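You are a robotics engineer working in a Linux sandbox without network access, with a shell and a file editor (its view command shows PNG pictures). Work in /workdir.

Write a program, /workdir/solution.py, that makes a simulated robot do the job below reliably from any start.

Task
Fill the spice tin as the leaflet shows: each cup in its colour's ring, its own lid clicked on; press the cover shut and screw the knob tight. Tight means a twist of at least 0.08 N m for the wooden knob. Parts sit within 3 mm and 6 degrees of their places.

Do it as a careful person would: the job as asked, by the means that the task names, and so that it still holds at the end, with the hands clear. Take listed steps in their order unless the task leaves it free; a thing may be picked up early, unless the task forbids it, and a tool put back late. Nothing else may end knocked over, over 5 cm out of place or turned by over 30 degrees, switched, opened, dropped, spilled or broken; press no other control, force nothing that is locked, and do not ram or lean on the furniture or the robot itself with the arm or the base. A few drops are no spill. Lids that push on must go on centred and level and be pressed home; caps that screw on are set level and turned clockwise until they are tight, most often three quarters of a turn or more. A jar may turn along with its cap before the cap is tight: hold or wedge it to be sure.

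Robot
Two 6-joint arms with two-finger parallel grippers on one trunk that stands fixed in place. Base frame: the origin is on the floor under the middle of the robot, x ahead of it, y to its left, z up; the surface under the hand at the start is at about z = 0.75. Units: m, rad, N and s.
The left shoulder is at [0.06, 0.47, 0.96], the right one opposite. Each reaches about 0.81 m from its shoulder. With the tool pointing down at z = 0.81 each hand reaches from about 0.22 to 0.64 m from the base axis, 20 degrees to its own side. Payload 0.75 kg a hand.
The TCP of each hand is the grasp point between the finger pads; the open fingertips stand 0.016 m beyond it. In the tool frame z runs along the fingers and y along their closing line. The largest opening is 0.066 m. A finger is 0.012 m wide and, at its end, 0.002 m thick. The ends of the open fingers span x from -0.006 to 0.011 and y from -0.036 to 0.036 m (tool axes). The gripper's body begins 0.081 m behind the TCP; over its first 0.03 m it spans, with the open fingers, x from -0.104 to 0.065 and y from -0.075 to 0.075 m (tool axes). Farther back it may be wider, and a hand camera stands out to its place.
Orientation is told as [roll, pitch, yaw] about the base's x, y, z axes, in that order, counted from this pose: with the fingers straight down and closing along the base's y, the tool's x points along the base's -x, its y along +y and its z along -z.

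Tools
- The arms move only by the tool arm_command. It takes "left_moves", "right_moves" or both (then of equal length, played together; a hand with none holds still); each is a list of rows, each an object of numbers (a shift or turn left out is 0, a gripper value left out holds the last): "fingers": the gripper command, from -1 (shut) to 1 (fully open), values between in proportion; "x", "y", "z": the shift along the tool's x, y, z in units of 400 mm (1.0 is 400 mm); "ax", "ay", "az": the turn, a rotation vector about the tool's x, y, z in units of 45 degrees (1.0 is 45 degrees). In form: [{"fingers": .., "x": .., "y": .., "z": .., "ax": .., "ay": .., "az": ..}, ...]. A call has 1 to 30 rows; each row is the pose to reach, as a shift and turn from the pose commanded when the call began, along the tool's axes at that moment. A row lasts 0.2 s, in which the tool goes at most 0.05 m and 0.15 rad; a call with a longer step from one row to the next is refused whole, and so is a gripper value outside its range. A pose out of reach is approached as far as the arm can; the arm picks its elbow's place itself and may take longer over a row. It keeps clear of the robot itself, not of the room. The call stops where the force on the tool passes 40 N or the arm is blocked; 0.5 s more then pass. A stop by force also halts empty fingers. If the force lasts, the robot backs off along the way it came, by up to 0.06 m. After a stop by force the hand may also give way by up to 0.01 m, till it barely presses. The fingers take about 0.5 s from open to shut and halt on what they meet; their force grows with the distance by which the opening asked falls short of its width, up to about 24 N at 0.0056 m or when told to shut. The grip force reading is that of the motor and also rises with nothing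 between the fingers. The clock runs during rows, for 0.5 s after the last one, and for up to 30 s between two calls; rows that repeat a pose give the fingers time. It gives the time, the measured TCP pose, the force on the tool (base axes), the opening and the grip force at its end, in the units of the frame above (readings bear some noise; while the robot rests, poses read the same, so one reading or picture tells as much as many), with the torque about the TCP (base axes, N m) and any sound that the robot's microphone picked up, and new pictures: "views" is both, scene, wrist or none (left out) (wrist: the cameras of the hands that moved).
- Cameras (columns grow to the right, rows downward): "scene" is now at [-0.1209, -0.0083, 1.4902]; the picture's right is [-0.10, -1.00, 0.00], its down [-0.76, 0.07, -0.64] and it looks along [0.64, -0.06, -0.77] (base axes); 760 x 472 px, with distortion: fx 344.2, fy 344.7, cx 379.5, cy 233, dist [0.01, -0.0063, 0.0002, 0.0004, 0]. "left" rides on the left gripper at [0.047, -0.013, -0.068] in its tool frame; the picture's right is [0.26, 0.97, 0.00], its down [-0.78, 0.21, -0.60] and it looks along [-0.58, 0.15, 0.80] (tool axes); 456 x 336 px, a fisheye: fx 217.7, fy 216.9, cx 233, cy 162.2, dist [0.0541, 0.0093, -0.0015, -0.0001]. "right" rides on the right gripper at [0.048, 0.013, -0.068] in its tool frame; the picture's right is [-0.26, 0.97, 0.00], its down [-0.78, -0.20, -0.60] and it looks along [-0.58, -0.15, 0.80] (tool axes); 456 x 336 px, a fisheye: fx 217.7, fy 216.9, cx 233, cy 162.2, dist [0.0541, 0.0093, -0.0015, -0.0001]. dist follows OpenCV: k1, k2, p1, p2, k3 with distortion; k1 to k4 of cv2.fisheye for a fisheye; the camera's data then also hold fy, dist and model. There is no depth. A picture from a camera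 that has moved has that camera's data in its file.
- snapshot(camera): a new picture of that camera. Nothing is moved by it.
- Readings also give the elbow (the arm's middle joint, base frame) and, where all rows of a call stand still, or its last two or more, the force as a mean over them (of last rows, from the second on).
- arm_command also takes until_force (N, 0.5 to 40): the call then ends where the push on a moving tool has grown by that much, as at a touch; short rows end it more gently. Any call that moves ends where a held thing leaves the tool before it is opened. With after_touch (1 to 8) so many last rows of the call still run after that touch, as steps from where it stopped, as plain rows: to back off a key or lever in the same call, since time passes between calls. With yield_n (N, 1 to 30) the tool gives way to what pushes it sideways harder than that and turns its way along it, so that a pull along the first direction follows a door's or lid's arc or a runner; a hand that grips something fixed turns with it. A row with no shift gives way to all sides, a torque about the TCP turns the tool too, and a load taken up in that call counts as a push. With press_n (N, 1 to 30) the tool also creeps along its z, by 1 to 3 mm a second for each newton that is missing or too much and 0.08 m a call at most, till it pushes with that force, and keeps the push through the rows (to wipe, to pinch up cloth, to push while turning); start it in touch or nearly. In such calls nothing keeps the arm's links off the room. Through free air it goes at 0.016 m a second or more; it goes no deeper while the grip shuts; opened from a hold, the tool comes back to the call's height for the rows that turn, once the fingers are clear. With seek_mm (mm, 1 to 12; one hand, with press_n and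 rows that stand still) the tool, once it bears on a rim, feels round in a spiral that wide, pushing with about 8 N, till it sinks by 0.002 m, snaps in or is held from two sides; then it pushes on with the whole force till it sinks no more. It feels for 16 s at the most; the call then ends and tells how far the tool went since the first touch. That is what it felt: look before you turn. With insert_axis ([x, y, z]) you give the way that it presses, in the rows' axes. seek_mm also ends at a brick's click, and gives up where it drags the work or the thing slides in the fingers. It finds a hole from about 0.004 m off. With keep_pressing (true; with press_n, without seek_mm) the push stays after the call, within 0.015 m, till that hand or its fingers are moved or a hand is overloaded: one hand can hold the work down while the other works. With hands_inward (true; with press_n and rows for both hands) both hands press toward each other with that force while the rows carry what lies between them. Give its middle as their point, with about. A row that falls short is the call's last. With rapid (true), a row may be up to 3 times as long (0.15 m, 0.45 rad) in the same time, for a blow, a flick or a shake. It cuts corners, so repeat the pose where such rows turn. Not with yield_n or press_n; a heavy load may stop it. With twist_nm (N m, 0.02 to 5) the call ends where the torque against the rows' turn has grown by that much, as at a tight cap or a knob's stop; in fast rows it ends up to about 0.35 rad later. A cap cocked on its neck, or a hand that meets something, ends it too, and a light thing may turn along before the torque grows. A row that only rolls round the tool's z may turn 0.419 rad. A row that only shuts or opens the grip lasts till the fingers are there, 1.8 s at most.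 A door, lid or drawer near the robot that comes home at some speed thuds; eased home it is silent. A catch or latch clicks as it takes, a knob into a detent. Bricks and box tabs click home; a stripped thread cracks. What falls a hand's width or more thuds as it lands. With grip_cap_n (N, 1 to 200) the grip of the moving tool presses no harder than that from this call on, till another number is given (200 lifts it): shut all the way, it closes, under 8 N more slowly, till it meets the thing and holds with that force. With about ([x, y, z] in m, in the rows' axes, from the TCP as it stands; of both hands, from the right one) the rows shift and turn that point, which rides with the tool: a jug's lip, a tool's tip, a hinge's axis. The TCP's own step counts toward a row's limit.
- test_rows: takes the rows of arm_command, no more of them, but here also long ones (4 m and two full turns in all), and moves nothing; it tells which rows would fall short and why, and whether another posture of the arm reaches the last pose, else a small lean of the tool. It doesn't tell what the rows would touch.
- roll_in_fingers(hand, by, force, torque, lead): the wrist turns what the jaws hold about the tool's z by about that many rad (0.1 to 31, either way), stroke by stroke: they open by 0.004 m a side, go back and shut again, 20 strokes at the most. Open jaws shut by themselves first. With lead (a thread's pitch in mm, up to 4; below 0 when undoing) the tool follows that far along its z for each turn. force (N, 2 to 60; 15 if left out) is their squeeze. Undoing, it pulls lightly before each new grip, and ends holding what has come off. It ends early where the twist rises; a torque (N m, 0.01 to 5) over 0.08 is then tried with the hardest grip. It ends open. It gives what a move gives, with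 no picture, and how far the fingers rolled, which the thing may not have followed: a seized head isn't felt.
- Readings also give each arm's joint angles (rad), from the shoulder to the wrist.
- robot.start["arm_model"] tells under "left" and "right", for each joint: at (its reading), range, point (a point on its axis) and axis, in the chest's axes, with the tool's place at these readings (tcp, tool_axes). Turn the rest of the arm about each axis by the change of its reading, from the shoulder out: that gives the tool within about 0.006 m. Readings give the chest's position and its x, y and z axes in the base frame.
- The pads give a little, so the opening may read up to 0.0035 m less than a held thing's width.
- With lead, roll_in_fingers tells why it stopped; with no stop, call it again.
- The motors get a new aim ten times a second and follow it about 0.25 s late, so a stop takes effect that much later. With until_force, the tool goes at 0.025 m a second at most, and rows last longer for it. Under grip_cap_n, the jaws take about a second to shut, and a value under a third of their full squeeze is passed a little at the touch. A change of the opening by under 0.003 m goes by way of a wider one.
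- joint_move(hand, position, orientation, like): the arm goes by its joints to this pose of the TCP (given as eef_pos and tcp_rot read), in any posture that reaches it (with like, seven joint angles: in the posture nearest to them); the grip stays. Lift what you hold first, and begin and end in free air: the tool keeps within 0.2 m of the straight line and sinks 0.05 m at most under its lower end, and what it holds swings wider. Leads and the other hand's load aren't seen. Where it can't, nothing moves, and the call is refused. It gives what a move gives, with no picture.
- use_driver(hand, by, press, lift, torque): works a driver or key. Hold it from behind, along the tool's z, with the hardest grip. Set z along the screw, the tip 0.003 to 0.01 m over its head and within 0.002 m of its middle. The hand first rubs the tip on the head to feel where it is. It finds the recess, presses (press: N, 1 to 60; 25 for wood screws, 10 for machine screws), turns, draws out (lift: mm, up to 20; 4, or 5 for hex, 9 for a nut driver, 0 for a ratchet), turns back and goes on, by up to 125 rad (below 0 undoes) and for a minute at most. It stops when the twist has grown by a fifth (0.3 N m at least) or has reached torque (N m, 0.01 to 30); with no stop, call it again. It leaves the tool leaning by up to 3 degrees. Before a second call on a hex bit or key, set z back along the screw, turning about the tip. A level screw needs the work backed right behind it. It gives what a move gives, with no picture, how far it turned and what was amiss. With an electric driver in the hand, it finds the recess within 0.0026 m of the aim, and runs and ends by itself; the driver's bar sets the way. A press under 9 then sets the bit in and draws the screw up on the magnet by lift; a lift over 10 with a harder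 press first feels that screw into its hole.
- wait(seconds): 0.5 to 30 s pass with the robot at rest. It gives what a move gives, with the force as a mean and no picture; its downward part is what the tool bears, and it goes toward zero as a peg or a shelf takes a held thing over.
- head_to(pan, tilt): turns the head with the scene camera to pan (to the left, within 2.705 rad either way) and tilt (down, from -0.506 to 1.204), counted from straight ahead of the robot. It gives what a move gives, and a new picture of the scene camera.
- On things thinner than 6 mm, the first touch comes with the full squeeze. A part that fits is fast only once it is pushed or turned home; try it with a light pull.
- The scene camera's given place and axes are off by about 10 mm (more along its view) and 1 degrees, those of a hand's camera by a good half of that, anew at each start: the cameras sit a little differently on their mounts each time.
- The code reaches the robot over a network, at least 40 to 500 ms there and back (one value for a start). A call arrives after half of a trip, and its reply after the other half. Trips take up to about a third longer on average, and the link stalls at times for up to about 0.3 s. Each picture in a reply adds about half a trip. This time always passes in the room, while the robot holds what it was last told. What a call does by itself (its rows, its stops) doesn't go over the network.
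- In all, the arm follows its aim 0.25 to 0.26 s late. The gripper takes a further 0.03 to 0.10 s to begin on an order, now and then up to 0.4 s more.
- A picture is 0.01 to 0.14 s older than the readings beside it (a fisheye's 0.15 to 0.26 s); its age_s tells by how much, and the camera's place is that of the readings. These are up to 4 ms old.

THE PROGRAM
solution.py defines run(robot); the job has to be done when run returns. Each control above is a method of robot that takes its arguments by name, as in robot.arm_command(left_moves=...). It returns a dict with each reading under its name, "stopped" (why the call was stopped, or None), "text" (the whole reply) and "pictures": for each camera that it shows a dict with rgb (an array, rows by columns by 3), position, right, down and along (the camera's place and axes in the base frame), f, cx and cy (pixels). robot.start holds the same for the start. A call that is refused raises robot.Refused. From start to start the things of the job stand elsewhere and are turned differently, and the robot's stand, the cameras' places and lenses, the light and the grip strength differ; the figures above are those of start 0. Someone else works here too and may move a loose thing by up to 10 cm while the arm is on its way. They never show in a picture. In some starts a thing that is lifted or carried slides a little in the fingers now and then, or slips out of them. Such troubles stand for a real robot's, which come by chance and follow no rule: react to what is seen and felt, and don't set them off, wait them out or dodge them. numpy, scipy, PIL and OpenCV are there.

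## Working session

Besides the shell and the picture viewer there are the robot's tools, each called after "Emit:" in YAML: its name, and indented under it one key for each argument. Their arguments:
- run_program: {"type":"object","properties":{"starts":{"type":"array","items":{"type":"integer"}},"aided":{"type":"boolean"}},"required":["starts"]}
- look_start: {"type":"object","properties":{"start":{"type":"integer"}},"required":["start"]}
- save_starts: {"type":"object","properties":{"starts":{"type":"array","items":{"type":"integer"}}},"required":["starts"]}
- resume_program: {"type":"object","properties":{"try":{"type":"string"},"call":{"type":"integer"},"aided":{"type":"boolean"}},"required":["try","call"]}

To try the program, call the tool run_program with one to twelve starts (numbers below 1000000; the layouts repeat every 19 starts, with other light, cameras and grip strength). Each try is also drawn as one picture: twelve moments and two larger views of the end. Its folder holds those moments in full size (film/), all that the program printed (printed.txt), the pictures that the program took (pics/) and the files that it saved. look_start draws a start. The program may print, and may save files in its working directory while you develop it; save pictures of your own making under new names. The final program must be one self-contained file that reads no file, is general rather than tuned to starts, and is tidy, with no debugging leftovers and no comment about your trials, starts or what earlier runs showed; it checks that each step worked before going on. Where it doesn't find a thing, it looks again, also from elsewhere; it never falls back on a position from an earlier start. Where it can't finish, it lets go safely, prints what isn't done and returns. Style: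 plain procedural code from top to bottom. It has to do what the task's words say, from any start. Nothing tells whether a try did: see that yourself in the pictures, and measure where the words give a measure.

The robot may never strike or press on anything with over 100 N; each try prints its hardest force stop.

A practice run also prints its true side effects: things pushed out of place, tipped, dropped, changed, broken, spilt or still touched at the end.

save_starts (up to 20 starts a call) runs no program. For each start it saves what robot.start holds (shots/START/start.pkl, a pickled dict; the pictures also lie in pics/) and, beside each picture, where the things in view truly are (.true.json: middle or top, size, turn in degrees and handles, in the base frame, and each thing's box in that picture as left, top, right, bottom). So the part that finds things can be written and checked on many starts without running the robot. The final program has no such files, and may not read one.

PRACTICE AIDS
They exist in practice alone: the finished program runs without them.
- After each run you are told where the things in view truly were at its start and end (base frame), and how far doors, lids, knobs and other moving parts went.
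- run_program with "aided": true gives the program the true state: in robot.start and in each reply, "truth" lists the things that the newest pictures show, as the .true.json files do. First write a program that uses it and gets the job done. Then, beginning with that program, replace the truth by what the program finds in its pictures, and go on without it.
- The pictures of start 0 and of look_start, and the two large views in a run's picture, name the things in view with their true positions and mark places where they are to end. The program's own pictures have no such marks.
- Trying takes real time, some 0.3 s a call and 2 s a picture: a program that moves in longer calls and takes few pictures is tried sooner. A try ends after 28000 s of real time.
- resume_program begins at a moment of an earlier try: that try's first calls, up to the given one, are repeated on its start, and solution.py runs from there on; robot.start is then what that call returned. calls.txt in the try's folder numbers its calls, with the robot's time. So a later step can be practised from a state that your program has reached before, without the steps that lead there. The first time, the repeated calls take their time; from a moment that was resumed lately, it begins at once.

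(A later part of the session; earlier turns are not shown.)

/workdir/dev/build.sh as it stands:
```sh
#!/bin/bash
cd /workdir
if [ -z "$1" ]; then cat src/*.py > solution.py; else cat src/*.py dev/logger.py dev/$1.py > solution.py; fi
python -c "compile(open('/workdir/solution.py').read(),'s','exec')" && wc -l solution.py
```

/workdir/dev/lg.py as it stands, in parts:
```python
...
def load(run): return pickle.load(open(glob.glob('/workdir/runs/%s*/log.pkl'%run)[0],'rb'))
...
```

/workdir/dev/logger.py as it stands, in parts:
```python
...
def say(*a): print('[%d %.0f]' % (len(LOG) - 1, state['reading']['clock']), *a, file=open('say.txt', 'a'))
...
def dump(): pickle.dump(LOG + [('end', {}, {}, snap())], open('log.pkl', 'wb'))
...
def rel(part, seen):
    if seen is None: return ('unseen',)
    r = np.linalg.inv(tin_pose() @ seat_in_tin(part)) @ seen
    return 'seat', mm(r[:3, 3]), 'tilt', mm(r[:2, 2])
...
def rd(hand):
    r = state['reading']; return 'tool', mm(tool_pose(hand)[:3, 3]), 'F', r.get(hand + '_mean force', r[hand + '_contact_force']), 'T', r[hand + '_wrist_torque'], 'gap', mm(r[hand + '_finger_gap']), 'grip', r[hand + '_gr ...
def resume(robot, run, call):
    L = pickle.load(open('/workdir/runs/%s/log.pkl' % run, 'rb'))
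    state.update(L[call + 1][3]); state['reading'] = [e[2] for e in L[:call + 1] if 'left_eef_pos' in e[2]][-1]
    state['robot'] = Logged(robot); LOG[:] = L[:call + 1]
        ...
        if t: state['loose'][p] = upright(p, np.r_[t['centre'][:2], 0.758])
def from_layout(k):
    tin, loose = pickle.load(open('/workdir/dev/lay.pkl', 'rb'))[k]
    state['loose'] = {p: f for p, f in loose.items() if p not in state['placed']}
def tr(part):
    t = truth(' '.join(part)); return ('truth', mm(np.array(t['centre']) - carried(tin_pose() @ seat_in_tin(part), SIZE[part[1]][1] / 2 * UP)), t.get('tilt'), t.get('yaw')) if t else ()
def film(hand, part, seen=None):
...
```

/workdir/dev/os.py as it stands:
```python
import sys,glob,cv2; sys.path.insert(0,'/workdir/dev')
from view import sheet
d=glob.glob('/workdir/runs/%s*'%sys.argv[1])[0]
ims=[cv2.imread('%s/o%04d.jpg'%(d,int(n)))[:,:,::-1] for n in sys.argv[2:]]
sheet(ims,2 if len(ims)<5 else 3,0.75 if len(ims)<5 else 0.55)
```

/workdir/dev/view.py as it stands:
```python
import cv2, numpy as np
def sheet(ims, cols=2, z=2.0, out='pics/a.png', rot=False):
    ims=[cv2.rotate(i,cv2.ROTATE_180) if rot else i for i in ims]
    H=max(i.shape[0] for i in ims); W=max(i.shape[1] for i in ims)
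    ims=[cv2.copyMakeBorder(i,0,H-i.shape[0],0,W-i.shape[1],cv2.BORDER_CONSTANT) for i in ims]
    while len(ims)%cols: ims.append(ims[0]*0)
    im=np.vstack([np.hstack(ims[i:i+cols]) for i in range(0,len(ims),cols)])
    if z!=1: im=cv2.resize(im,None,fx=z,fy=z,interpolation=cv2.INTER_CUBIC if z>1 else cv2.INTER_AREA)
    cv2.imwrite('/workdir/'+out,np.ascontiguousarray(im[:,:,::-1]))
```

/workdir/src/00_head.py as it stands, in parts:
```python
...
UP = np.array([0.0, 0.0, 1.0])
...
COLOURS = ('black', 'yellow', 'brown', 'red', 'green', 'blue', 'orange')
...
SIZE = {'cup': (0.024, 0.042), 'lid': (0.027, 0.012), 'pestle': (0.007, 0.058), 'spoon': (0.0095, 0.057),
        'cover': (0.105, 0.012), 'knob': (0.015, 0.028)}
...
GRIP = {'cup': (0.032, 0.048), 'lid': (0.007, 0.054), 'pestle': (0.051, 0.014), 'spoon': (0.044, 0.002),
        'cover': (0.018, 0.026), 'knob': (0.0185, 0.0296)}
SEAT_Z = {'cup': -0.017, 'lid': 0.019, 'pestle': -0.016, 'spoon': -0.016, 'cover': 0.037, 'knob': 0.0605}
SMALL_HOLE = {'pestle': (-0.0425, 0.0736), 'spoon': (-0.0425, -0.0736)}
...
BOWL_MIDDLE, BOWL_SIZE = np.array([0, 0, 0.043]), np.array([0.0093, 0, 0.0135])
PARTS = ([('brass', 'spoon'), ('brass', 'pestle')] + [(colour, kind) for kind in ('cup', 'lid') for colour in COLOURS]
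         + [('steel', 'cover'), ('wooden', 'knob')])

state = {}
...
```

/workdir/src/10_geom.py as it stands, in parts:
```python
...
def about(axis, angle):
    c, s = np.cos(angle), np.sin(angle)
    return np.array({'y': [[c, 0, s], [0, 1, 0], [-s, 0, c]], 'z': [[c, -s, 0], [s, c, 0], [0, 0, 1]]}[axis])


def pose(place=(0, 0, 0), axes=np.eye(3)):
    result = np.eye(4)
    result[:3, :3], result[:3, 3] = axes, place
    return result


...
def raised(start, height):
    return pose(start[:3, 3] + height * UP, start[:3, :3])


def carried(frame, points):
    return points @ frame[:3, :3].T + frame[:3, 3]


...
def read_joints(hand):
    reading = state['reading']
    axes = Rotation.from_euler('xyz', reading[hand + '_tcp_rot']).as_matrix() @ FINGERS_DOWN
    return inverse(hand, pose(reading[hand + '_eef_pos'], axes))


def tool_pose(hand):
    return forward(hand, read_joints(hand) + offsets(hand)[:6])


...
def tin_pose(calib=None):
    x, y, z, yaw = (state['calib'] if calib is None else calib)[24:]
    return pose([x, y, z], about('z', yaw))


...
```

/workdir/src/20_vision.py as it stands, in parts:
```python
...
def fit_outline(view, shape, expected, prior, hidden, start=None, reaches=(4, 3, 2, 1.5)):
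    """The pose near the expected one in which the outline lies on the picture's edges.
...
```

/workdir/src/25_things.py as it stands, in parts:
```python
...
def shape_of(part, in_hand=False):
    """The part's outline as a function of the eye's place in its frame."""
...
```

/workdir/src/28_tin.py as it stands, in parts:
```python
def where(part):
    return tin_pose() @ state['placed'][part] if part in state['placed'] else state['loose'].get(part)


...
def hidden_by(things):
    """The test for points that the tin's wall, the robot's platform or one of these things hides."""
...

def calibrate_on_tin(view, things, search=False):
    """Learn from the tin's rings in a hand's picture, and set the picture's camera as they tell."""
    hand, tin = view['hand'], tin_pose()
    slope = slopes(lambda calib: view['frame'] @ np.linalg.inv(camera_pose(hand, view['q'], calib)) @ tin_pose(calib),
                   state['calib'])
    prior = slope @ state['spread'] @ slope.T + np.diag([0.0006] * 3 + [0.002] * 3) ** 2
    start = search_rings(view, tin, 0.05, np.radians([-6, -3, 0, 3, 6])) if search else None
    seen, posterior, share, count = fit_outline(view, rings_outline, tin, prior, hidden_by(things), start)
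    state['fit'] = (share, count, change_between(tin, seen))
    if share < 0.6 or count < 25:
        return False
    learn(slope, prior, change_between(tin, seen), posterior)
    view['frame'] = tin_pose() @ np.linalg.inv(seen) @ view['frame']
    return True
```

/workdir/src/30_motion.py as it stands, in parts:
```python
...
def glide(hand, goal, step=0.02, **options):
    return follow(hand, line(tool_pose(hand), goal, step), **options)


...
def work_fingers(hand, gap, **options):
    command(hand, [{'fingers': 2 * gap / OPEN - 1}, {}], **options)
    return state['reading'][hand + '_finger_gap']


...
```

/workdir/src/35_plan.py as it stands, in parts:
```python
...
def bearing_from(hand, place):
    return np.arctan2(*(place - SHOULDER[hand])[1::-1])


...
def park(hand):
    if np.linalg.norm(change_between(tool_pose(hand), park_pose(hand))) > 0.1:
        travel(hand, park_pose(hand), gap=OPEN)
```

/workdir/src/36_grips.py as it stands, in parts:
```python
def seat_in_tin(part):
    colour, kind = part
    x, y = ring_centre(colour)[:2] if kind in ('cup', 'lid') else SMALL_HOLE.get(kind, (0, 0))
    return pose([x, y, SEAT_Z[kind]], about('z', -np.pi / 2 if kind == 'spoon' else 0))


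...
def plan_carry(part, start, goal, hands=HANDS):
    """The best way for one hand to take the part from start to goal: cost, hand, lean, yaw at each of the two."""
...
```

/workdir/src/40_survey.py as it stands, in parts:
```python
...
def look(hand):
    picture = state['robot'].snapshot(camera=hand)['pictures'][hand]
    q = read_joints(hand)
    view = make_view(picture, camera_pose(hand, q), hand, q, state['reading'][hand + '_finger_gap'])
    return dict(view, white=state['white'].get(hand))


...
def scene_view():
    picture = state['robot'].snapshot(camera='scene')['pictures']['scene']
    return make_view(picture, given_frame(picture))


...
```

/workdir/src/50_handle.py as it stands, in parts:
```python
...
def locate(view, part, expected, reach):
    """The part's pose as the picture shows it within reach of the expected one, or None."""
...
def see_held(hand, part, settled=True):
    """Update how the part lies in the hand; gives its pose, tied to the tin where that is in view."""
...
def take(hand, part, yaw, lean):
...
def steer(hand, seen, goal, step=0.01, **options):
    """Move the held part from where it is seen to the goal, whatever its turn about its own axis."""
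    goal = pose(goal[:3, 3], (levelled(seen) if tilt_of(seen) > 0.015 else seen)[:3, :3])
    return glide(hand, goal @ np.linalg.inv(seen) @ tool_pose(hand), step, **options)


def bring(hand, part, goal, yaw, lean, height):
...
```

```bash
cd /workdir; cat runs/020*/say.txt
```

```text
[32 67] PLAN ('brass', 'pestle') 0.8536653231989288 left 0 -0.9162978572970231 -1.0471975511965976
[33 71]  travel left [0.472 0.158 0.871] room 32.6 err [-0.8 -2.7  2.5 -1.9  0.5  0.5]
[34 71]   locate ('brass', 'pestle') True 0.81 34 moved [ 2.1 -4.3 -0.7] tilt [-9.  -8.3] vs truth [ 1.8 -4.5 -0.7] 0
[42 80]   in hand True NEW 0.90/0.24 44 slid [ -2.2  -0.6   0.3  21.8 -56.5   3. ] gap 13.0
[42 80]   tin left True 0.94 262 [ 0.3 -0.3 -0.7  0.6 -0.6 -0.3]
[42 80]   held seat [163.   93.8  70.6] tilt [-14.7  47.9]
[42 80] TAKE True tool [472.1 153.8 896.6] F [0.6, -0.5, -4.8] T [0.0, -0.09, 0.06] gap 13.0 grip 33.0
[43 83]  travel left [0.309 0.058 0.9  ] room 12.0 err [ 2.5 -0.8  1.2  2.8 -4.8  6.1]
[44 83]   in hand True KEPT 0.75/0.84 40 slid [-0.2  0.   1.2 -4.9 -8.4 -1. ] gap 13.0
[44 83]   tin left True 0.94 124 [-0.4  0.1  0.  -0.   0.5  0.2]
[44 83]   held seat [ 3.  -0.8 75.1] tilt [-5.3 -2.8]
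[46 85]   in hand True KEPT 0.43/0.68 13 slid [  0.3   1.4   2.7 -15.1  57.5  -1.3] gap 13.0
[46 85]   tin left True 0.96 98 [-0.3 -0.  -0.   0.3  0.5  0.1]
[46 85]   held seat [ 0.9  0.5 19.5] tilt [-5.7 -1.9]
[48 86]   in hand True KEPT 0.43/0.68 10 slid [  0.4   0.4   0.8 -11.6  33.8   0.5] gap 13.0
[48 86]   tin left True 0.95 91 [-0.2 -0.2  0.   0.1  0.7  0.5]
[48 86]   held seat [-1.3  1.4 19.7] tilt [-5.1 -9. ]
[50 88]   in hand True KEPT 0.54/0.52 13 slid [  0.3   0.5   1.2 -14.9  38.4   0.3] gap 13.0
[50 88]   tin left True 0.93 91 [-0.3 -0.1 -0.1  0.3  0.5  0.2]
[50 88]   held seat [-1.2  0.7 19. ] tilt [ -1.2 -11.9]
[52 89]   in hand True KEPT 0.63/0.69 22 slid [  0.9   0.2  -0.4 -13.   39.2  -0.9] gap 13.0
[52 89]   tin left True 0.94 94 [-0.3  0.2 -0.   0.1  0.6  0.4]
[52 89]   held seat [-0.7 -0.2 22.5] tilt [ -0.2 -13.6]
[52 89] AT seat [-0.7 -0.2 22.5] tilt [ -0.2 -13.6] tool [307.8  56.9 849.2] F [-5.7, 6.7, -0.5] T [-0.05, -0.08, 0.05] gap 13.0 grip 33.1 truth [-1.2  2.7 22.4] 2 -99.0
[54 91]   in hand True KEPT 0.61/0.74 14 slid [  0.1   0.3   1.6 -11.1  40.2  -0.4] gap 13.0
[54 91]   tin left True 0.95 88 [-0.4 -0.2  0.2  0.3  0.3  0.2]
[54 91]   held seat [ 0.7 -0.9  8.7] tilt [ -2.8 -13.7]
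[54 91]   => seat [ 0.7 -0.9  8.7] tilt [ -2.8 -13.7] tool [308.9  55.8 835.8] F [-0.3, -0.7, 1.4] T [0.03, 0.06, 0.02] gap 13.0 grip 32.9 truth [-0.2  1.7  8.3] 2 -99.0
[56 92]   in hand True KEPT 0.50/0.45 7 slid [-0.7 -0.7  0.4 -6.7 13.7 -0.8] gap 13.0
[56 92]   tin left True 0.94 73 [-0.3  0.   0.   0.2  0.4  0.5]
[56 92]   held seat [ 0.4 -0.9 -0.4] tilt [-4.3 -7.8]
[56 92]   => seat [ 0.4 -0.9 -0.4] tilt [-4.3 -7.8] tool [308.6  56.3 826.6] F [0.9, -0.9, 1.5] T [0.08, -0.02, -0.11] gap 13.0 grip 33.0 truth [-0.2  1.7 -0.8] 1 -99.0
[58 94]   in hand True KEPT 0.36/0.40 5 slid [ -0.9  -1.2   0.9 -13.1  17.9  -1.8] gap 13.0
[58 94]   tin left True 0.96 75 [0.1 0.  0.  0.3 0.4 0.2]
[58 94]   held seat [ 0.5 -1.  -1.3] tilt [-5.4 -5.9]
[58 94]   => push seat [ 0.5 -1.  -1.3] tilt [-5.4 -5.9] tool [309.   56.3 825.7] F [2.6, -3.7, 7.0] T [0.13, 0.1, -0.08] gap 13.0 grip 33.0 truth [-0.2  2.7 -1.8] 2 -99.0
[61 96]   locate ('brass', 'pestle') True 0.71 29 moved [ 0.9 -0.2  0.2] tilt [1.8 4.6] vs truth [ 1.2 -2.9  1.5] 0
[61 96] LOC seat [ 0.9 -0.3 -0.3] tilt [1.8 4.6] truth [-0.2  2.7 -1.8] 0 -99.0
[61 96] PLAN ('brass', 'spoon') 1.4391288400172217 left 0.6 0.0 0.0
[62 102]  travel left [0.47  0.345 0.863] room 29.9 err [ 0.6  0.2  0.9  8.5  0.5 -0.9]
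[63 102]   locate ('brass', 'spoon') True 0.81 26 moved [ 1.8 -0.3  0.1] tilt [8.6 0.4] vs truth [ 2.1 -0.3  0.1] 0
[68 108]   in hand True NEW 0.89/0.16 24 slid [-4.7 -0.4  0.6 -3.8 21.1  7.7] gap 3.1
[68 108]   tin left False 0.00 0 [0. 0. 0. 0. 0. 0.]
[68 108]   held seat [-422.3  163.9   75. ] tilt [22.2  9.5]
[68 108] TAKE True tool [473.3 344.5 892.3] F [0.2, -0.5, -4.3] T [-0.04, -0.11, -0.02] gap 3.1 grip 33.3
[69 113]  travel left [ 0.307 -0.076  0.891] room 12.0 err [ 5.1  0.1  2.7  1.2 -9.1  6.8]
[70 113]   in hand True KEPT 0.96/0.93 27 slid [-0.3  0.4  3.  -1.4 25.6  3. ] gap 3.1
[70 113]   tin left True 0.97 73 [-0.9 -0.2 -0.5 -0.   2.2 -1. ]
[70 113]   held seat [-0.3  6.5 77.1] tilt [  1.3 -11.3]
[72 116]   in hand True KEPT 0.71/0.56 20 slid [ 0.3 -0.4  0.9  2.3 -5.9 -4.7] gap 3.1
[72 116]   tin left True 0.83 118 [-0.2 -0.4 -0.7  0.1  1.4 -0.2]
[72 116]   held seat [ 3.9  2.8 28.1] tilt [ -8.1 -18.8]
[74 117]   in hand True KEPT 0.83/0.59 24 slid [ 0.3  0.2  1.6 -0.9 -8.8  7.1] gap 3.1
[74 117]   tin left True 0.82 121 [-0.2 -0.2 -0.7  0.4  1.5  0.7]
[74 117]   held seat [ 2.6 -2.1 23. ] tilt [-2.4 -2.9]
[76 118]   in hand True KEPT 0.68/0.56 19 slid [ 0.4  0.   1.5 -4.9 11.6 10.2] gap 3.1
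[76 118]   tin left True 0.83 127 [ 0.  -0.3 -0.6  0.2  0.7  0.4]
[76 118]   held seat [ 0.4 -1.6 20.5] tilt [-0.  -2.9]
[78 119]   in hand True KEPT 0.75/0.59 21 slid [ 0.5 -0.1  1.2 -2.7  4.   5.5] gap 3.1
[78 119]   tin left True 0.83 128 [ 0.1 -0.3 -0.5  0.3  0.9  0.6]
[78 119]   held seat [-0.9 -0.6 20.6] tilt [2.1 2.4]
[78 119] AT seat [-0.9 -0.6 20.6] tilt [2.1 2.4] tool [306.7 -75.3 837.3] F [1.0, -2.5, -3.6] T [0.05, 0.01, 0.03] gap 3.1 grip 32.5 truth [-0.8  2.9 17.8] 1 -92.0
[80 121]   in hand True NEW 0.78/0.48 21 slid [-2.5  0.2 -0.3 -1.2  7.9  2.5] gap 3.1
[80 121]   tin left True 0.81 125 [ 0.  -0.4 -0.3  0.2  1.1  0.5]
[80 121]   held seat [ 2.9 -0.2 12.1] tilt [ 6.6 -1.9]
[80 121]   => seat [ 2.9 -0.2 12.1] tilt [ 6.6 -1.9] tool [306.8 -77.2 827.2] F [-4.6, 6.7, 2.3] T [0.11, 0.0, 0.01] gap 3.1 grip 32.9 truth [0.2 0.9 7.8] 1 -93.0
[82 123]   in hand True NEW 0.90/0.48 19 slid [-7.8  0.6 -3.4 -0.3 18.2  0.7] gap 3.1
[82 123]   tin left True 0.80 128 [-0.1 -0.5 -0.2  0.   0.9 -0. ]
[82 123]   held seat [6.5 1.5 9.9] tilt [16.9 -7.8]
[82 123]   => seat [6.5 1.5 9.9] tilt [16.9 -7.8] tool [307.3 -76.3 817.5] F [-2.7, 2.4, 5.3] T [-0.13, -0.09, -0.02] gap 3.1 grip 33.1 truth [ 1.2  1.9 -2.2] 1 -93.0
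[84 124]   in hand True KEPT 0.90/0.95 19 slid [-0.2 -0.1 -0.3  1.4  0.9 -2.9] gap 3.1
[84 124]   tin left True 0.80 129 [-0.  -0.4 -0.2 -0.3  0.6  0.4]
[84 124]   held seat [6.1 1.5 9.8] tilt [19.2 -7.8]
[84 124]   => push seat [6.1 1.5 9.8] tilt [19.2 -7.8] tool [307.4 -75.8 817.5] F [-2.4, 3.4, 7.7] T [-0.2, -0.03, -0.03] gap 3.1 grip 33.0 truth [ 1.2  1.9 -2.2] 1 -93.0
[87 127]   locate ('brass', 'spoon') True 0.72 23 moved [ 0.6  8.  -0.3] tilt [2.2 3.2] vs truth [-0.8  6.1  2. ] 0
[87 127] LOC seat [-8.   0.3 -0.2] tilt [-3.3  2.2] truth [ 1.2  1.9 -2.2] 0 -93.0
```

```bash
cd /workdir; python dev/os.py 020 34 52 61 68 78 87
```

```text
(no output)
```

View /workdir/pics/a.png

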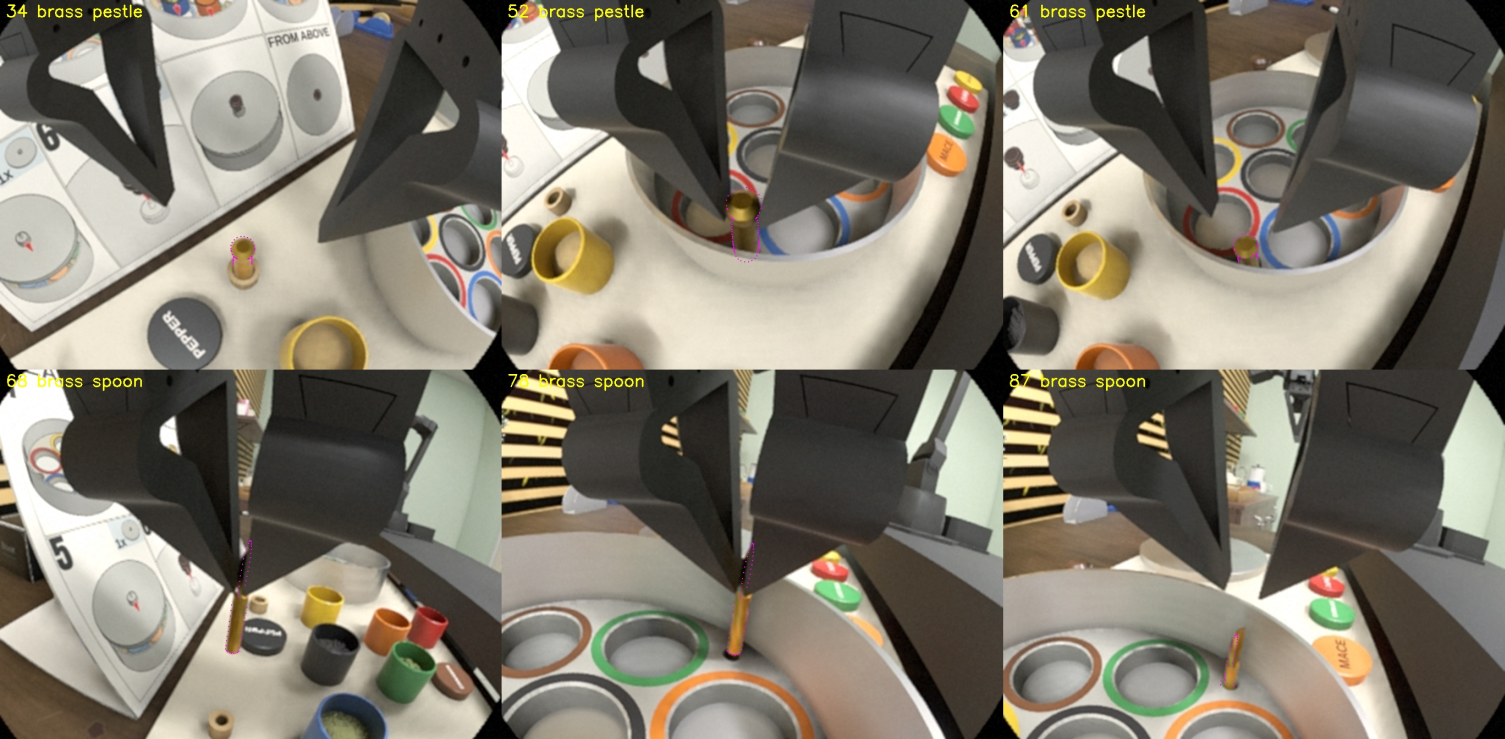

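```bash
cd /workdir; sed -i "s/'pestle': -0.016, 'spoon': -0.016/'pestle': -0.017, 'spoon': -0.017/" src/00_head.py
python - <<'E'
s=open('/workdir/dev/logger.py').read()
s=s.replace("def from_layout(k):\n    tin, loose = pickle.load(open('/workdir/dev/lay.pkl', 'rb'))[k]\n","TRUE = {}\ndef from_layout(k):\n    tin, loose = pickle.load(open('/workdir/dev/lay.pkl', 'rb'))[k]; TRUE['tin'] = tin\n")
s=s.replace("carried(tin_pose() @ seat_in_tin(part), SIZE[part[1]][1] / 2 * UP)), t.get('tilt'), t.get('yaw'))","carried(TRUE['tin'] @ seat_in_tin(part), SIZE[part[1]][1] / 2 * UP)), t.get('tilt'), t.get('yaw'))")
open('/workdir/dev/logger.py','w').write(s)
E
cat > dev/e12.py <<'E'
def run(robot):
    try:
        resume(robot, '020_start1', 86); from_layout(1)
        park('left')
        part = ('steel', 'cover')
        goal = tin_pose() @ seat_in_tin(part)
        cost, hand, lean, y0, y1 = plan_carry(part, where(part), goal); say('PLAN', part, cost, hand, lean, y0, y1)
        say('TAKE', take(hand, part, y0, lean), *rd(hand))
        seen = bring(hand, part, goal, y1, lean, 0.02)
        say('AT', *rel(part, seen), *rd(hand), *tr(part)); scene_view()
        for h in (0.012, 0.006, 0.0):
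            steer(hand, seen, raised(goal, h), 0.004); seen = see_held(hand, part); say('  =>', h, *rel(part, seen), *rd(hand), *tr(part))
        for push in (3, 8, 15):
            glide(hand, tool_pose(hand), push=push); seen = see_held(hand, part); say('  => push', push, *rel(part, seen), *rd(hand), *tr(part))
        glide(hand, tool_pose(hand))
        work_fingers(hand, GRIP[part[1]][1] + 0.012)
        glide(hand, raised(tool_pose(hand), 0.05)); state['placed'][part] = seat_in_tin(part)
        say('LOC', *rel(part, locate(look(hand), part, goal, 0.004)), *tr(part)); scene_view()
    finally:
        dump()
E
dev/build.sh e12
```

```text
1135 solution.py
```

Emit:
resume_program:
  try: "020_start1"
  call: 86
  aided: true

```text
start 1: the program ran to its end; ended at 164 s after 37 calls; force stops 0; side effects: none; picture: runs/021_start1/film.png
truly, at the start (base frame, m): green spice cup middle [0.31, 0.261, 0.779], turned -139.0 degrees; brown spice cup middle [0.435, 0.419, 0.777], turned 111.0 degrees; yellow spice cup middle [0.39, 0.16, 0.779], turned -90.0 degrees; red spice cup middle [0.23, 0.16, 0.779], turned -90.0 degrees; blue spice cup middle [0.39, 0.34, 0.779], turned -90.0 degrees; orange spice cup middle [0.307, 0.189, 0.779], turned -90.0 degrees; black spice cup middle [0.39, 0.25, 0.779], turned -90.0 degrees; brass spice spoon middle [0.47, 0.34, 0.786], turned -90.0 degrees; brass pestle middle [0.47, 0.16, 0.787], turned -90.0 degrees; green cup lid middle [0.23, -0.23, 0.764], turned -90.0 degrees; brown cup lid middle [0.23, 0.25, 0.764], turned -90.0 degrees; yellow cup lid middle [0.23, -0.39, 0.764], turned -90.0 degrees; red cup lid middle [0.23, -0.31, 0.764], turned -90.0 degrees; blue cup lid middle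 [0.288, 0.39, 0.764], turned 75.0 degrees; orange cup lid middle [0.23, -0.15, 0.764], turned -90.0 degrees; black cup lid middle [0.457, 0.222, 0.764], turned 8.0 degrees
truly, at the end (base frame, m): green spice cup middle [0.31, 0.261, 0.779], turned -139.0 degrees; brown spice cup middle [0.435, 0.419, 0.777], turned 111.0 degrees; yellow spice cup middle [0.39, 0.16, 0.779], turned -90.0 degrees; red spice cup middle [0.23, 0.16, 0.779], turned -90.0 degrees; blue spice cup middle [0.39, 0.34, 0.779], turned -90.0 degrees; orange spice cup middle [0.307, 0.189, 0.779], turned -90.0 degrees; black spice cup middle [0.39, 0.25, 0.779], turned -90.0 degrees; brass pestle middle [0.307, 0.064, 0.791], turned -99.0 degrees; green cup lid middle [0.23, -0.23, 0.764], turned -90.0 degrees; brown cup lid middle [0.23, 0.25, 0.764], turned -90.0 degrees; yellow cup lid middle [0.23, -0.39, 0.764], turned -90.0 degrees; red cup lid middle [0.23, -0.31, 0.764], turned -90.0 degrees; blue cup lid middle [0.288, 0.39, 0.764], turned 75.0 degrees; orange cup lid middle [0.23, -0.15, 0.764], turned -90.0 degrees; black cup lid middle [0.457, 0.222, 0.764], turned 8.0 degrees; tin cover middle [0.35, -0.01, 0.833], turned -178.0 degrees
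```

```bash
cd /workdir; cat runs/021*/say.txt; cat runs/021*/printed.txt | tail
```

```text
[87 132]  travel left [0.32 0.47 1.  ] room 22.7 err [-2.  -0.2 -1.8 -2.3  3.1 -1.1]
[87 132] PLAN ('steel', 'cover') 0.0017957371290404866 right 0 0.39269908169872414 1.0471975511965976
[88 135]  travel right [ 0.426 -0.341  0.838] room 32.0 err [-1.8  0.1 -0.2 -3.9  1.1  2.8]
[89 135]   locate ('steel', 'cover') True 0.78 130 moved [ 1.7 -3.3  0.6] tilt [-6.6 -3.4]
[95 142]   in hand True NEW 0.83/0.34 88 slid [-0.2 -0.6 -0.4  7.   2.5  0.1] gap 26.8
[95 142]   tin right False 0.00 0 [0. 0. 0. 0. 0. 0.]
[95 142]   held seat [  75.8 -334.    17.7] tilt [2.2 5.4]
[95 142] TAKE True tool [ 426.  -346.1  863.4] F [0.1, 1.2, -7.0] T [0.08, -0.1, 0.06] gap 26.8 grip 33.4
[96 146]  travel right [ 0.351 -0.011  0.867] room 12.0 err [ 1.2  0.8  1.2 -6.8 -8.7 -1.1]
[97 146]   in hand True KEPT 0.74/0.72 78 slid [ 0.1 -0.  -0.  -2.2  0.5  0. ] gap 26.8
[97 146]   tin right False 0.00 0 [0. 0. 0. 0. 0. 0.]
[97 146]   held seat [ 1.5  0.6 22.2] tilt [-8.8  6.7]
[99 147]   in hand True KEPT 0.75/0.68 80 slid [-2.5 -0.4 -0.2 -3.9 18.3  0.2] gap 26.8
[99 147]   tin right False 0.00 0 [0. 0. 0. 0. 0. 0.]
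[99 147]   held seat [ 0.7  2.8 20.8] tilt [-12.6  -2.7]
[101 148]   in hand True KEPT 0.74/0.73 78 slid [ 0.1 -0.3  0.  -3.9  0.3 -0. ] gap 26.8
[101 148]   tin right False 0.00 0 [0. 0. 0. 0. 0. 0.]
[101 148]   held seat [-1.3 -0.4 15.7] tilt [-8.7  3.1]
[103 150]   in hand True KEPT 0.75/0.75 80 slid [ 0.1 -0.3 -0.  -4.2  0.3 -0. ] gap 26.8
[103 150]   tin right False 0.00 0 [0. 0. 0. 0. 0. 0.]
[103 150]   held seat [-0.8  0.2 19.8] tilt [-8.7  3.1]
[105 151]   in hand True KEPT 0.73/0.67 77 slid [-1.6 -0.2 -0.2 -2.6 12.9  0.1] gap 26.8
[105 151]   tin right False 0.00 0 [0. 0. 0. 0. 0. 0.]
[105 151]   held seat [ 0.2  1.  20.6] tilt [-13.2   0. ]
[105 151] AT seat [ 0.2  1.  20.6] tilt [-13.2   0. ] tool [350.9  -9.6 866.3] F [-0.3, 0.3, -1.9] T [-0.1, 0.02, -0.02] gap 26.8 grip 32.8
[108 153]   in hand True KEPT 0.71/0.67 75 slid [-2.   0.1 -0.2 -0.  15.2  0. ] gap 26.8
[108 153]   tin right False 0.00 0 [0. 0. 0. 0. 0. 0.]
[108 153]   held seat [-0.2 -0.1 15.5] tilt [-13.2   0. ]
[108 153]   => 0.012 seat [-0.2 -0.1 15.5] tilt [-13.2   0. ] tool [350.5 -10.8 861.2] F [0.5, 2.4, 0.1] T [-0.07, 0.09, -0.07] gap 26.8 grip 32.7
[110 154]   in hand True KEPT 0.71/0.70 75 slid [ 0.1 -0.3 -0.  -4.3 -0.1 -0. ] gap 26.8
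[110 154]   tin right False 0.00 0 [0. 0. 0. 0. 0. 0.]
[110 154]   held seat [0.4 0.8 6.5] tilt [-12.1   1.7]
[110 154]   => 0.006 seat [0.4 0.8 6.5] tilt [-12.1   1.7] tool [351.1  -9.8 852.2] F [-1.9, -1.6, 0.9] T [-0.09, 0.09, -0.1] gap 26.8 grip 34.1
[112 156]   in hand True KEPT 0.71/0.71 74 slid [-2.4 -0.4 -0.2 -4.6 18.6  0.2] gap 26.8
[112 156]   tin right False 0.00 0 [0. 0. 0. 0. 0. 0.]
[112 156]   held seat [0.3 0.5 1.2] tilt [-13.1  -3.6]
[112 156]   => 0.0 seat [0.3 0.5 1.2] tilt [-13.1  -3.6] tool [351.  -10.3 847. ] F [-0.2, 0.3, 0.1] T [-0.14, 0.02, -0.07] gap 26.8 grip 33.1
[114 157]   in hand True KEPT 0.79/0.58 84 slid [-2.5 -0.1 -0.2 -8.7 29.4  0.6] gap 26.8
[114 157]   tin right False 0.00 0 [0. 0. 0. 0. 0. 0.]
[114 157]   held seat [ 0.5  0.4 -0.3] tilt [-14.2  -5.3]
[114 157]   => push 3 seat [ 0.5  0.4 -0.3] tilt [-14.2  -5.3] tool [351.1 -10.4 845.5] F [3.9, 5.9, 6.6] T [-0.16, 0.23, -0.06] gap 26.8 grip 33.3
[116 158]   in hand True KEPT 0.60/0.52 66 slid [ 2.5  2.4 -0.1  8.4  2.4  0. ] gap 26.8
[116 158]   tin right False 0.00 0 [0. 0. 0. 0. 0. 0.]
[116 158]   held seat [ 0.5  0.5 -0.4] tilt [-16.9  -9.5]
[116 158]   => push 8 seat [ 0.5  0.5 -0.4] tilt [-16.9  -9.5] tool [351.1 -10.5 845.4] F [1.1, 3.0, 9.9] T [0.12, 0.07, -0.08] gap 26.8 grip 32.8
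[118 159]   in hand True KEPT 0.70/0.51 74 slid [  0.3  -0.3  -0.1 -12.1  17.4   0.5] gap 26.8
[118 159]   tin right False 0.00 0 [0. 0. 0. 0. 0. 0.]
[118 159]   held seat [ 0.6  0.2 -0.6] tilt [-18.  -11.1]
[118 159]   => push 15 seat [ 0.6  0.2 -0.6] tilt [-18.  -11.1] tool [351.1 -10.8 845.2] F [1.1, 3.9, 16.4] T [0.06, 0.07, -0.02] gap 26.8 grip 32.7
[120 161]    ! arm_command None heard: snap
[122 163]   locate ('steel', 'cover') True 0.76 117 moved [0.1 1.1 0.3] tilt [-2.4 11. ]
[122 163] LOC seat [0.1 1.1 0.3] tilt [-2.4 11. ]
```

```bash
cd /workdir; python dev/os.py 021 89 95 105 112 118 122; tail -8 runs/021*/calls.txt
```

```text
116 158.3 s snapshot
117 159.4 s arm_command
118 159.5 s snapshot
119 160.6 s arm_command
120 161.8 s arm_command
121 163.3 s arm_command
122 163.4 s snapshot
123 163.6 s snapshot
```

View /workdir/pics/a.png

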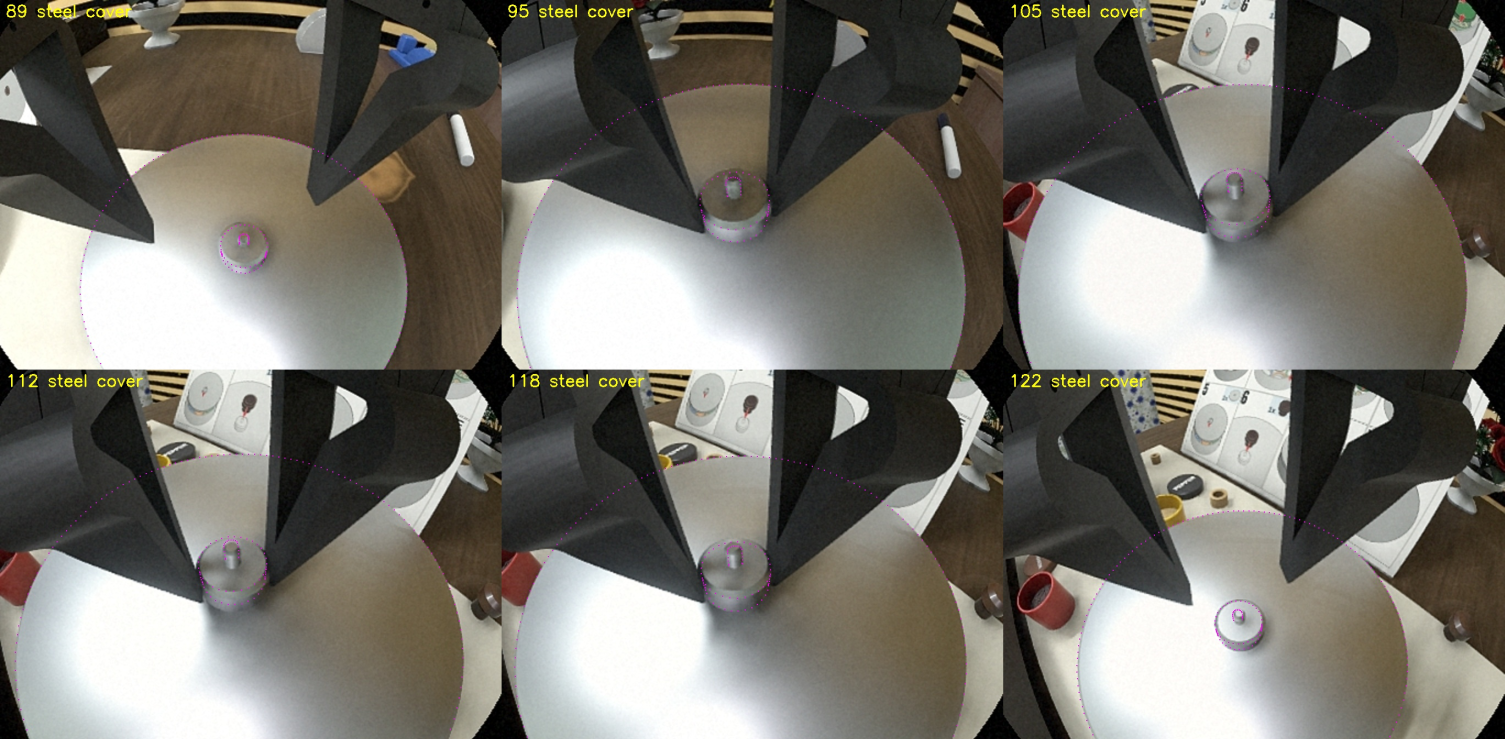

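```bash
cd /workdir; python - <<'E'
s=open('src/28_tin.py').read()
s=s.replace("""def calibrate_on_tin(view, things, search=False):""","""def cover_outline(eye):
    lift = SEAT_Z['cover'] * UP
    return shape_of(COVER)(eye - lift) + np.r_[lift, np.zeros(9)]


def calibrate_on_tin(view, things, search=False):""")
s=s.replace("""    seen, posterior, share, count = fit_outline(view, rings_outline, tin, prior, hidden_by(things), start)
""","""    shape = cover_outline if COVER in state['placed'] else rings_outline
    hidden = hidden_by({part: at for part, at in things.items() if part != COVER or shape is rings_outline})
    seen, posterior, share, count = fit_outline(view, shape, tin, prior, hidden, start)
""")
open('src/28_tin.py','w').write(s)
s=open('src/00_head.py').read()
s=s.replace("""PARTS = ([('brass', 'spoon'), ('brass', 'pestle')] + [(colour, kind) for kind in ('cup', 'lid') for colour in COLOURS]
         + [('steel', 'cover'), ('wooden', 'knob')])""","""SPOON, PESTLE, COVER, KNOB = ('brass', 'spoon'), ('brass', 'pestle'), ('steel', 'cover'), ('wooden', 'knob')
PARTS = [SPOON, PESTLE] + [(colour, kind) for kind in ('cup', 'lid') for colour in COLOURS] + [COVER, KNOB]""")
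open('src/00_head.py','w').write(s)
E
cat > dev/e13.py <<'E'
def run(robot):
    try:
        resume(robot, '021_start1', 122); from_layout(1)
        part = KNOB
        goal = tin_pose() @ seat_in_tin(part)
        cost, hand, lean, y0, y1 = plan_carry(part, where(part), goal); say('PLAN', part, cost, hand, lean, y0, y1)
        say('TAKE', take(hand, part, y0, lean), *rd(hand))
        y1 = bearing_from(hand, goal[:3, 3]) + 1.5
        seen = bring(hand, part, goal, y1, lean, 0.014)
        say('AT', *rel(part, seen), *rd(hand), *tr(part))
        for h in (0.008, 0.005, 0.002):
            steer(hand, seen, raised(goal, h), 0.004); seen = see_held(hand, part); say('  =>', h, *rel(part, seen), *rd(hand), *tr(part))
        glide(hand, tool_pose(hand), push=3); seen = see_held(hand, part); say('  => push', *rel(part, seen), *rd(hand), *tr(part))
        for k in range(6):
            t = tool_pose(hand); c = pose(goal[:3, 3])
            glide(hand, c @ pose(axes=about('z', -0.5)) @ np.linalg.inv(c) @ t, push=3, twist_nm=0.15)
            seen = see_held(hand, part); say('  => turn', *rel(part, seen), *rd(hand), *tr(part), read_joints(hand))
    finally:
        dump()
E
dev/build.sh e13
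```

```text
1141 solution.py
```

Emit:
resume_program:
  try: "021_start1"
  call: 122
  aided: true

```text
start 1: the program ran to its end; ended at 204 s after 37 calls; force stops 0; side effects: spice knob is still touched; picture: runs/022_start1/film.png
truly, at the start (base frame, m): green spice cup middle [0.31, 0.261, 0.779], turned -139.0 degrees; brown spice cup middle [0.435, 0.419, 0.777], turned 111.0 degrees; yellow spice cup middle [0.39, 0.16, 0.779], turned -90.0 degrees; red spice cup middle [0.23, 0.16, 0.779], turned -90.0 degrees; blue spice cup middle [0.39, 0.34, 0.779], turned -90.0 degrees; orange spice cup middle [0.307, 0.189, 0.779], turned -90.0 degrees; black spice cup middle [0.39, 0.25, 0.779], turned -90.0 degrees; brass spice spoon middle [0.47, 0.34, 0.786], turned -90.0 degrees; brass pestle middle [0.47, 0.16, 0.787], turned -90.0 degrees; green cup lid middle [0.23, -0.23, 0.764], turned -90.0 degrees; brown cup lid middle [0.23, 0.25, 0.764], turned -90.0 degrees; yellow cup lid middle [0.23, -0.39, 0.764], turned -90.0 degrees; red cup lid middle [0.23, -0.31, 0.764], turned -90.0 degrees; blue cup lid middle [0.288, 0.39, 0.764], turned 75.0 degrees; orange cup lid middle [0.23, -0.15, 0.764], turned -90.0 degrees; black cup lid middle [0.457, 0.222, 0.764], turned 8.0 degrees
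truly, at the end (base frame, m): green spice cup middle [0.31, 0.261, 0.779], turned -139.0 degrees; brown spice cup middle [0.435, 0.42, 0.777], turned 111.0 degrees; yellow spice cup middle [0.39, 0.16, 0.779], turned -90.0 degrees; red spice cup middle [0.23, 0.16, 0.779], turned -90.0 degrees; blue spice cup middle [0.39, 0.34, 0.779], turned -90.0 degrees; orange spice cup middle [0.307, 0.189, 0.779], turned -90.0 degrees; black spice cup middle [0.39, 0.25, 0.779], turned -90.0 degrees; brass spice spoon middle [0.307, -0.084, 0.79], turned -92.0 degrees; green cup lid middle [0.23, -0.23, 0.764], turned -90.0 degrees; brown cup lid middle [0.23, 0.25, 0.764], turned -90.0 degrees; yellow cup lid middle [0.23, -0.39, 0.764], turned -90.0 degrees; red cup lid middle [0.23, -0.31, 0.764], turned -90.0 degrees; blue cup lid middle [0.288, 0.39, 0.764], turned 75.0 degrees; orange cup lid middle [0.23, -0.15, 0.764], turned -90.0 degrees; black cup lid middle [0.457, 0.222, 0.764], turned 8.0 degrees; tin cover middle [0.35, -0.01, 0.833], turned -178.0 degrees
```

```bash
cd /workdir; cat runs/022*/say.txt; cat runs/022*/printed.txt | tail
```

```text
[122 163] PLAN ('wooden', 'knob') 0.20767097380335026 right 0 0.2617993877991494 1.0471975511965976
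[123 168]  travel right [ 0.51  -0.155  0.838] room 20.2 err [-1.6 -1.   2.1  0.9 -1.2 -6.7]
[124 168]   locate ('wooden', 'knob') True 0.86 72 moved [ 0.3 -5.2  1.1] tilt [ 6.2 -0.3] vs truth [-1.6 -2.2  1.1] 0
[129 175]   in hand True NEW 0.88/0.70 56 slid [ 1.2  0.1 -1.5 -2.1 12.4  0.1] gap 28.4
[129 175]   tin right False 0.00 0 [0. 0. 0. 0. 0. 0.]
[129 175]   held seat [ 157.4 -149.4   -2.1] tilt [17.8  5.1]
[129 175] TAKE True tool [ 510.9 -161.8  866.4] F [-1.2, 0.3, -4.9] T [0.15, -0.04, 0.02] gap 28.4 grip 33.2
[130 180]  travel right [ 0.347 -0.01   0.889] room 11.5 err [ 1.2  0.1  1.7  4.9  2.6 -5.2]
[131 180]   in hand True KEPT 0.83/0.83 53 slid [-0.6 -0.   0.8 -2.9 -6.4  0.1] gap 28.4
[131 180]   tin right True 0.80 91 [ 1.1  0.3 -0.4  2.3 -0.7  0. ]
[131 180]   held seat [-0.   0.2 22.1] tilt [ 3.2 -2.6]
[133 182]   in hand True KEPT 0.83/0.84 53 slid [-0.6  0.   0.9 -2.7 -4.7  0.1] gap 28.4
[133 182]   tin right True 0.90 94 [ 0.8  0.  -0.2  0.6  0.2  0.1]
[133 182]   held seat [ 1.   2.1 16.9] tilt [-0.3 -6.6]
[135 183]   in hand True NEW 0.81/0.38 52 slid [ 0.4 -0.1  0.9  2.7 43.6 -0.4] gap 28.4
[135 183]   tin right True 0.92 83 [0.7 0.1 0.2 0.5 0.3 0.1]
[135 183]   held seat [ 0.6 -0.1 10.7] tilt [-36.7  21.1]
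[137 184]   in hand True KEPT 0.88/0.88 56 slid [ 0.   0.  -0.1 -1.4  0.2  0.2] gap 28.4
[137 184]   tin right True 0.84 90 [ 0.1 -0.1 -0.1  0.4  0.4  0. ]
[137 184]   held seat [-0.5  0.2 14.7] tilt [-1.8 -2.8]
[139 186]   in hand True KEPT 0.84/0.84 54 slid [ 0.   0.1 -0.  -1.8 -0.1  0.3] gap 28.4
[139 186]   tin right True 0.84 91 [ 0.1 -0.1 -0.1  0.2 -0.1 -0. ]
[139 186]   held seat [-0.5  0.4 14.9] tilt [ 0.1 -4.1]
[139 186] AT seat [-0.5  0.4 14.9] tilt [ 0.1 -4.1] tool [346.8 -10.3 884.5] F [3.5, 5.6, 0.5] T [-0.14, -0.01, -0.1] gap 28.4 grip 33.0 truth [ 160.  -149.   -81.5] 0 26.0
[141 187]   in hand True KEPT 0.81/0.81 51 slid [ 0.2  0.2  0.1 -9.9 13.6  1.9] gap 28.2
[141 187]   tin right True 0.89 82 [ 0.  -0.7 -0.  -0.1  0.9  0. ]
[141 187]   held seat [0.6 0.4 8.5] tilt [-1.9 -0.9]
[141 187]   => 0.008 seat [0.6 0.4 8.5] tilt [-1.9 -0.9] tool [347.9 -10.8 878.2] F [0.2, 0.5, 4.5] T [-0.16, 0.19, -0.06] gap 28.2 grip 33.1 truth [ 160.  -149.   -81.5] 0 26.0
[143 188]   in hand True KEPT 0.83/0.75 52 slid [  0.3   0.3  -0.1 -13.7  14.4   2.6] gap 28.4
[143 188]   tin right True 0.96 87 [ 0.3 -0.5  0.   0.1  0.5  0. ]
[143 188]   held seat [0.6 0.5 8.4] tilt [-7.7 -6.2]
[143 188]   => 0.005 seat [0.6 0.5 8.4] tilt [-7.7 -6.2] tool [347.8 -10.7 878.1] F [4.4, 6.1, 9.1] T [-0.33, 0.26, -0.04] gap 28.4 grip 32.8 truth [ 160.  -149.   -81.5] 0 26.0
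[145 190]   in hand True KEPT 0.76/0.70 48 slid [  0.2   0.4  -0.  -17.5  12.5   3.3] gap 28.4
[145 190]   tin right True 0.87 79 [ 0.1 -0.5 -0.  -0.   0.7  0. ]
[145 190]   held seat [0.8 0.5 8.3] tilt [-9.2 -9.3]
[145 190]   => 0.002 seat [0.8 0.5 8.3] tilt [-9.2 -9.3] tool [347.9 -10.7 878. ] F [2.4, 2.8, 13.1] T [-0.35, 0.2, -0.05] gap 28.4 grip 33.3 truth [ 160.  -149.   -81.5] 0 26.0
[147 191]   in hand True KEPT 0.78/0.73 49 slid [  0.2   0.3  -0.1 -15.   11.    2.8] gap 28.4
[147 191]   tin right True 0.86 79 [ 0.1 -0.6  0.  -0.8  0.4  0. ]
[147 191]   held seat [0.8 0.7 8.3] tilt [-10.6 -10.1]
[147 191]   => push seat [0.8 0.7 8.3] tilt [-10.6 -10.1] tool [347.8 -10.6 878.1] F [-3.7, -6.2, 10.5] T [-0.04, 0.04, -0.04] gap 28.4 grip 33.1 truth [ 160.  -149.   -81.5] 0 26.0
[149 194]   in hand True KEPT 0.83/0.73 52 slid [  0.4   0.3  -0.3 -15.1  19.    3.1] gap 28.4
[149 194]   tin right True 0.89 82 [-0.3  0.  -0.1  0.1 -0.2 -0. ]
[149 194]   held seat [0.6 0.4 8.1] tilt [-13.1  -7. ]
[149 194]   => turn seat [0.6 0.4 8.1] tilt [-13.1  -7. ] tool [348.4  -9.4 877.8] F [4.4, 5.7, 7.1] T [-0.09, 0.09, 0.06] gap 28.4 grip 32.7 truth [ 160.  -149.   -81.5] 0 26.0 [ 0.9963  0.7188  1.0856  0.0459  1.2822 -0.9569]
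[151 196]   in hand True KEPT 0.76/0.66 48 slid [  0.5   0.4  -0.3 -18.9  21.3   4. ] gap 28.4
[151 196]   tin right True 0.92 85 [-0.4 -0.3 -0.3 -0.1 -0.2 -0. ]
[151 196]   held seat [0.3 0.1 8.3] tilt [-16.4  -1.8]
[151 196]   => turn seat [0.3 0.1 8.3] tilt [-16.4  -1.8] tool [349.4  -9.6 877.8] F [4.7, 6.5, 7.0] T [-0.14, 0.19, 0.1] gap 28.4 grip 32.4 truth [ 160.  -149.   -81.5] 0 26.0 [ 1.0041  0.7067  1.1079  0.0193  1.255  -0.4437]
[153 198]   in hand True KEPT 0.79/0.61 50 slid [  0.6   0.3  -0.3 -12.5  25.8   2.7] gap 28.4
[153 198]   tin right True 0.88 77 [-0.7 -0.1 -0.   0.3 -0.3 -0. ]
[153 198]   held seat [0.2 0.2 7.9] tilt [-17.8   3.1]
[153 198]   => turn seat [0.2 0.2 7.9] tilt [-17.8   3.1] tool [350.4  -9.9 877.8] F [-5.3, -10.8, 7.4] T [0.13, -0.01, 0.12] gap 28.4 grip 33.0 truth [ 160.  -149.   -81.5] 0 26.0 [ 1.0138  0.7047  1.1121 -0.0131  1.2485  0.0748]
[155 200]   in hand True KEPT 0.78/0.62 49 slid [  0.6   0.2  -0.2 -10.8  29.5   2.5] gap 28.4
[155 200]   tin right True 0.86 77 [-0.4  0.1 -0.2  0.  -0.3 -0. ]
[155 200]   held seat [-0.2  0.3  7.8] tilt [-16.1   5.9]
[155 200]   => turn seat [-0.2  0.3  7.8] tilt [-16.1   5.9] tool [351.4 -10.7 877.5] F [-6.4, -10.5, 7.9] T [0.11, -0.07, 0.08] gap 28.4 grip 32.8 truth [ 160.  -149.   -81.5] 0 26.0 [ 1.0217  0.7127  1.0989 -0.0415  1.2641  0.5898]
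[157 202]   in hand True KEPT 0.84/0.67 52 slid [  0.6   0.2  -0.3 -10.   26.2   2.2] gap 28.2
[157 202]   tin right True 0.84 70 [-0.1  0.6  0.   0.4  0.3  0. ]
[157 202]   held seat [-0.7  0.6  7.6] tilt [-14.3  10.8]
[157 202]   => turn seat [-0.7  0.6  7.6] tilt [-14.3  10.8] tool [351.5 -11.3 877.5] F [-5.1, -10.0, 8.7] T [0.16, 0.02, 0.08] gap 28.2 grip 33.0 truth [ 160.  -149.   -81.5] 0 26.0 [ 1.0286  0.7303  1.0665 -0.0627  1.3034  1.1026]
[159 204]   in hand True KEPT 0.84/0.69 52 slid [ 0.4  0.1 -0.3 -5.5 18.   1.1] gap 28.2
[159 204]   tin right True 0.86 69 [ 0.1  0.5 -0.   0.5 -0.1  0. ]
[159 204]   held seat [-0.8  1.1  7.3] tilt [-8.1 13.4]
[159 204]   => turn seat [-0.8  1.1  7.3] tilt [-8.1 13.4] tool [351.5 -12.2 877.2] F [-4.1, -6.2, 8.9] T [-0.03, -0.04, 0.1] gap 28.2 grip 32.8 truth [ 160.  -149.   -81.5] 0 26.0 [ 1.0297  0.7538  1.0242 -0.0668  1.3533  1.6034]
```

```bash
cd /workdir; python dev/os.py 022 124 129 133 135 141 159
```

```text
(no output)
```

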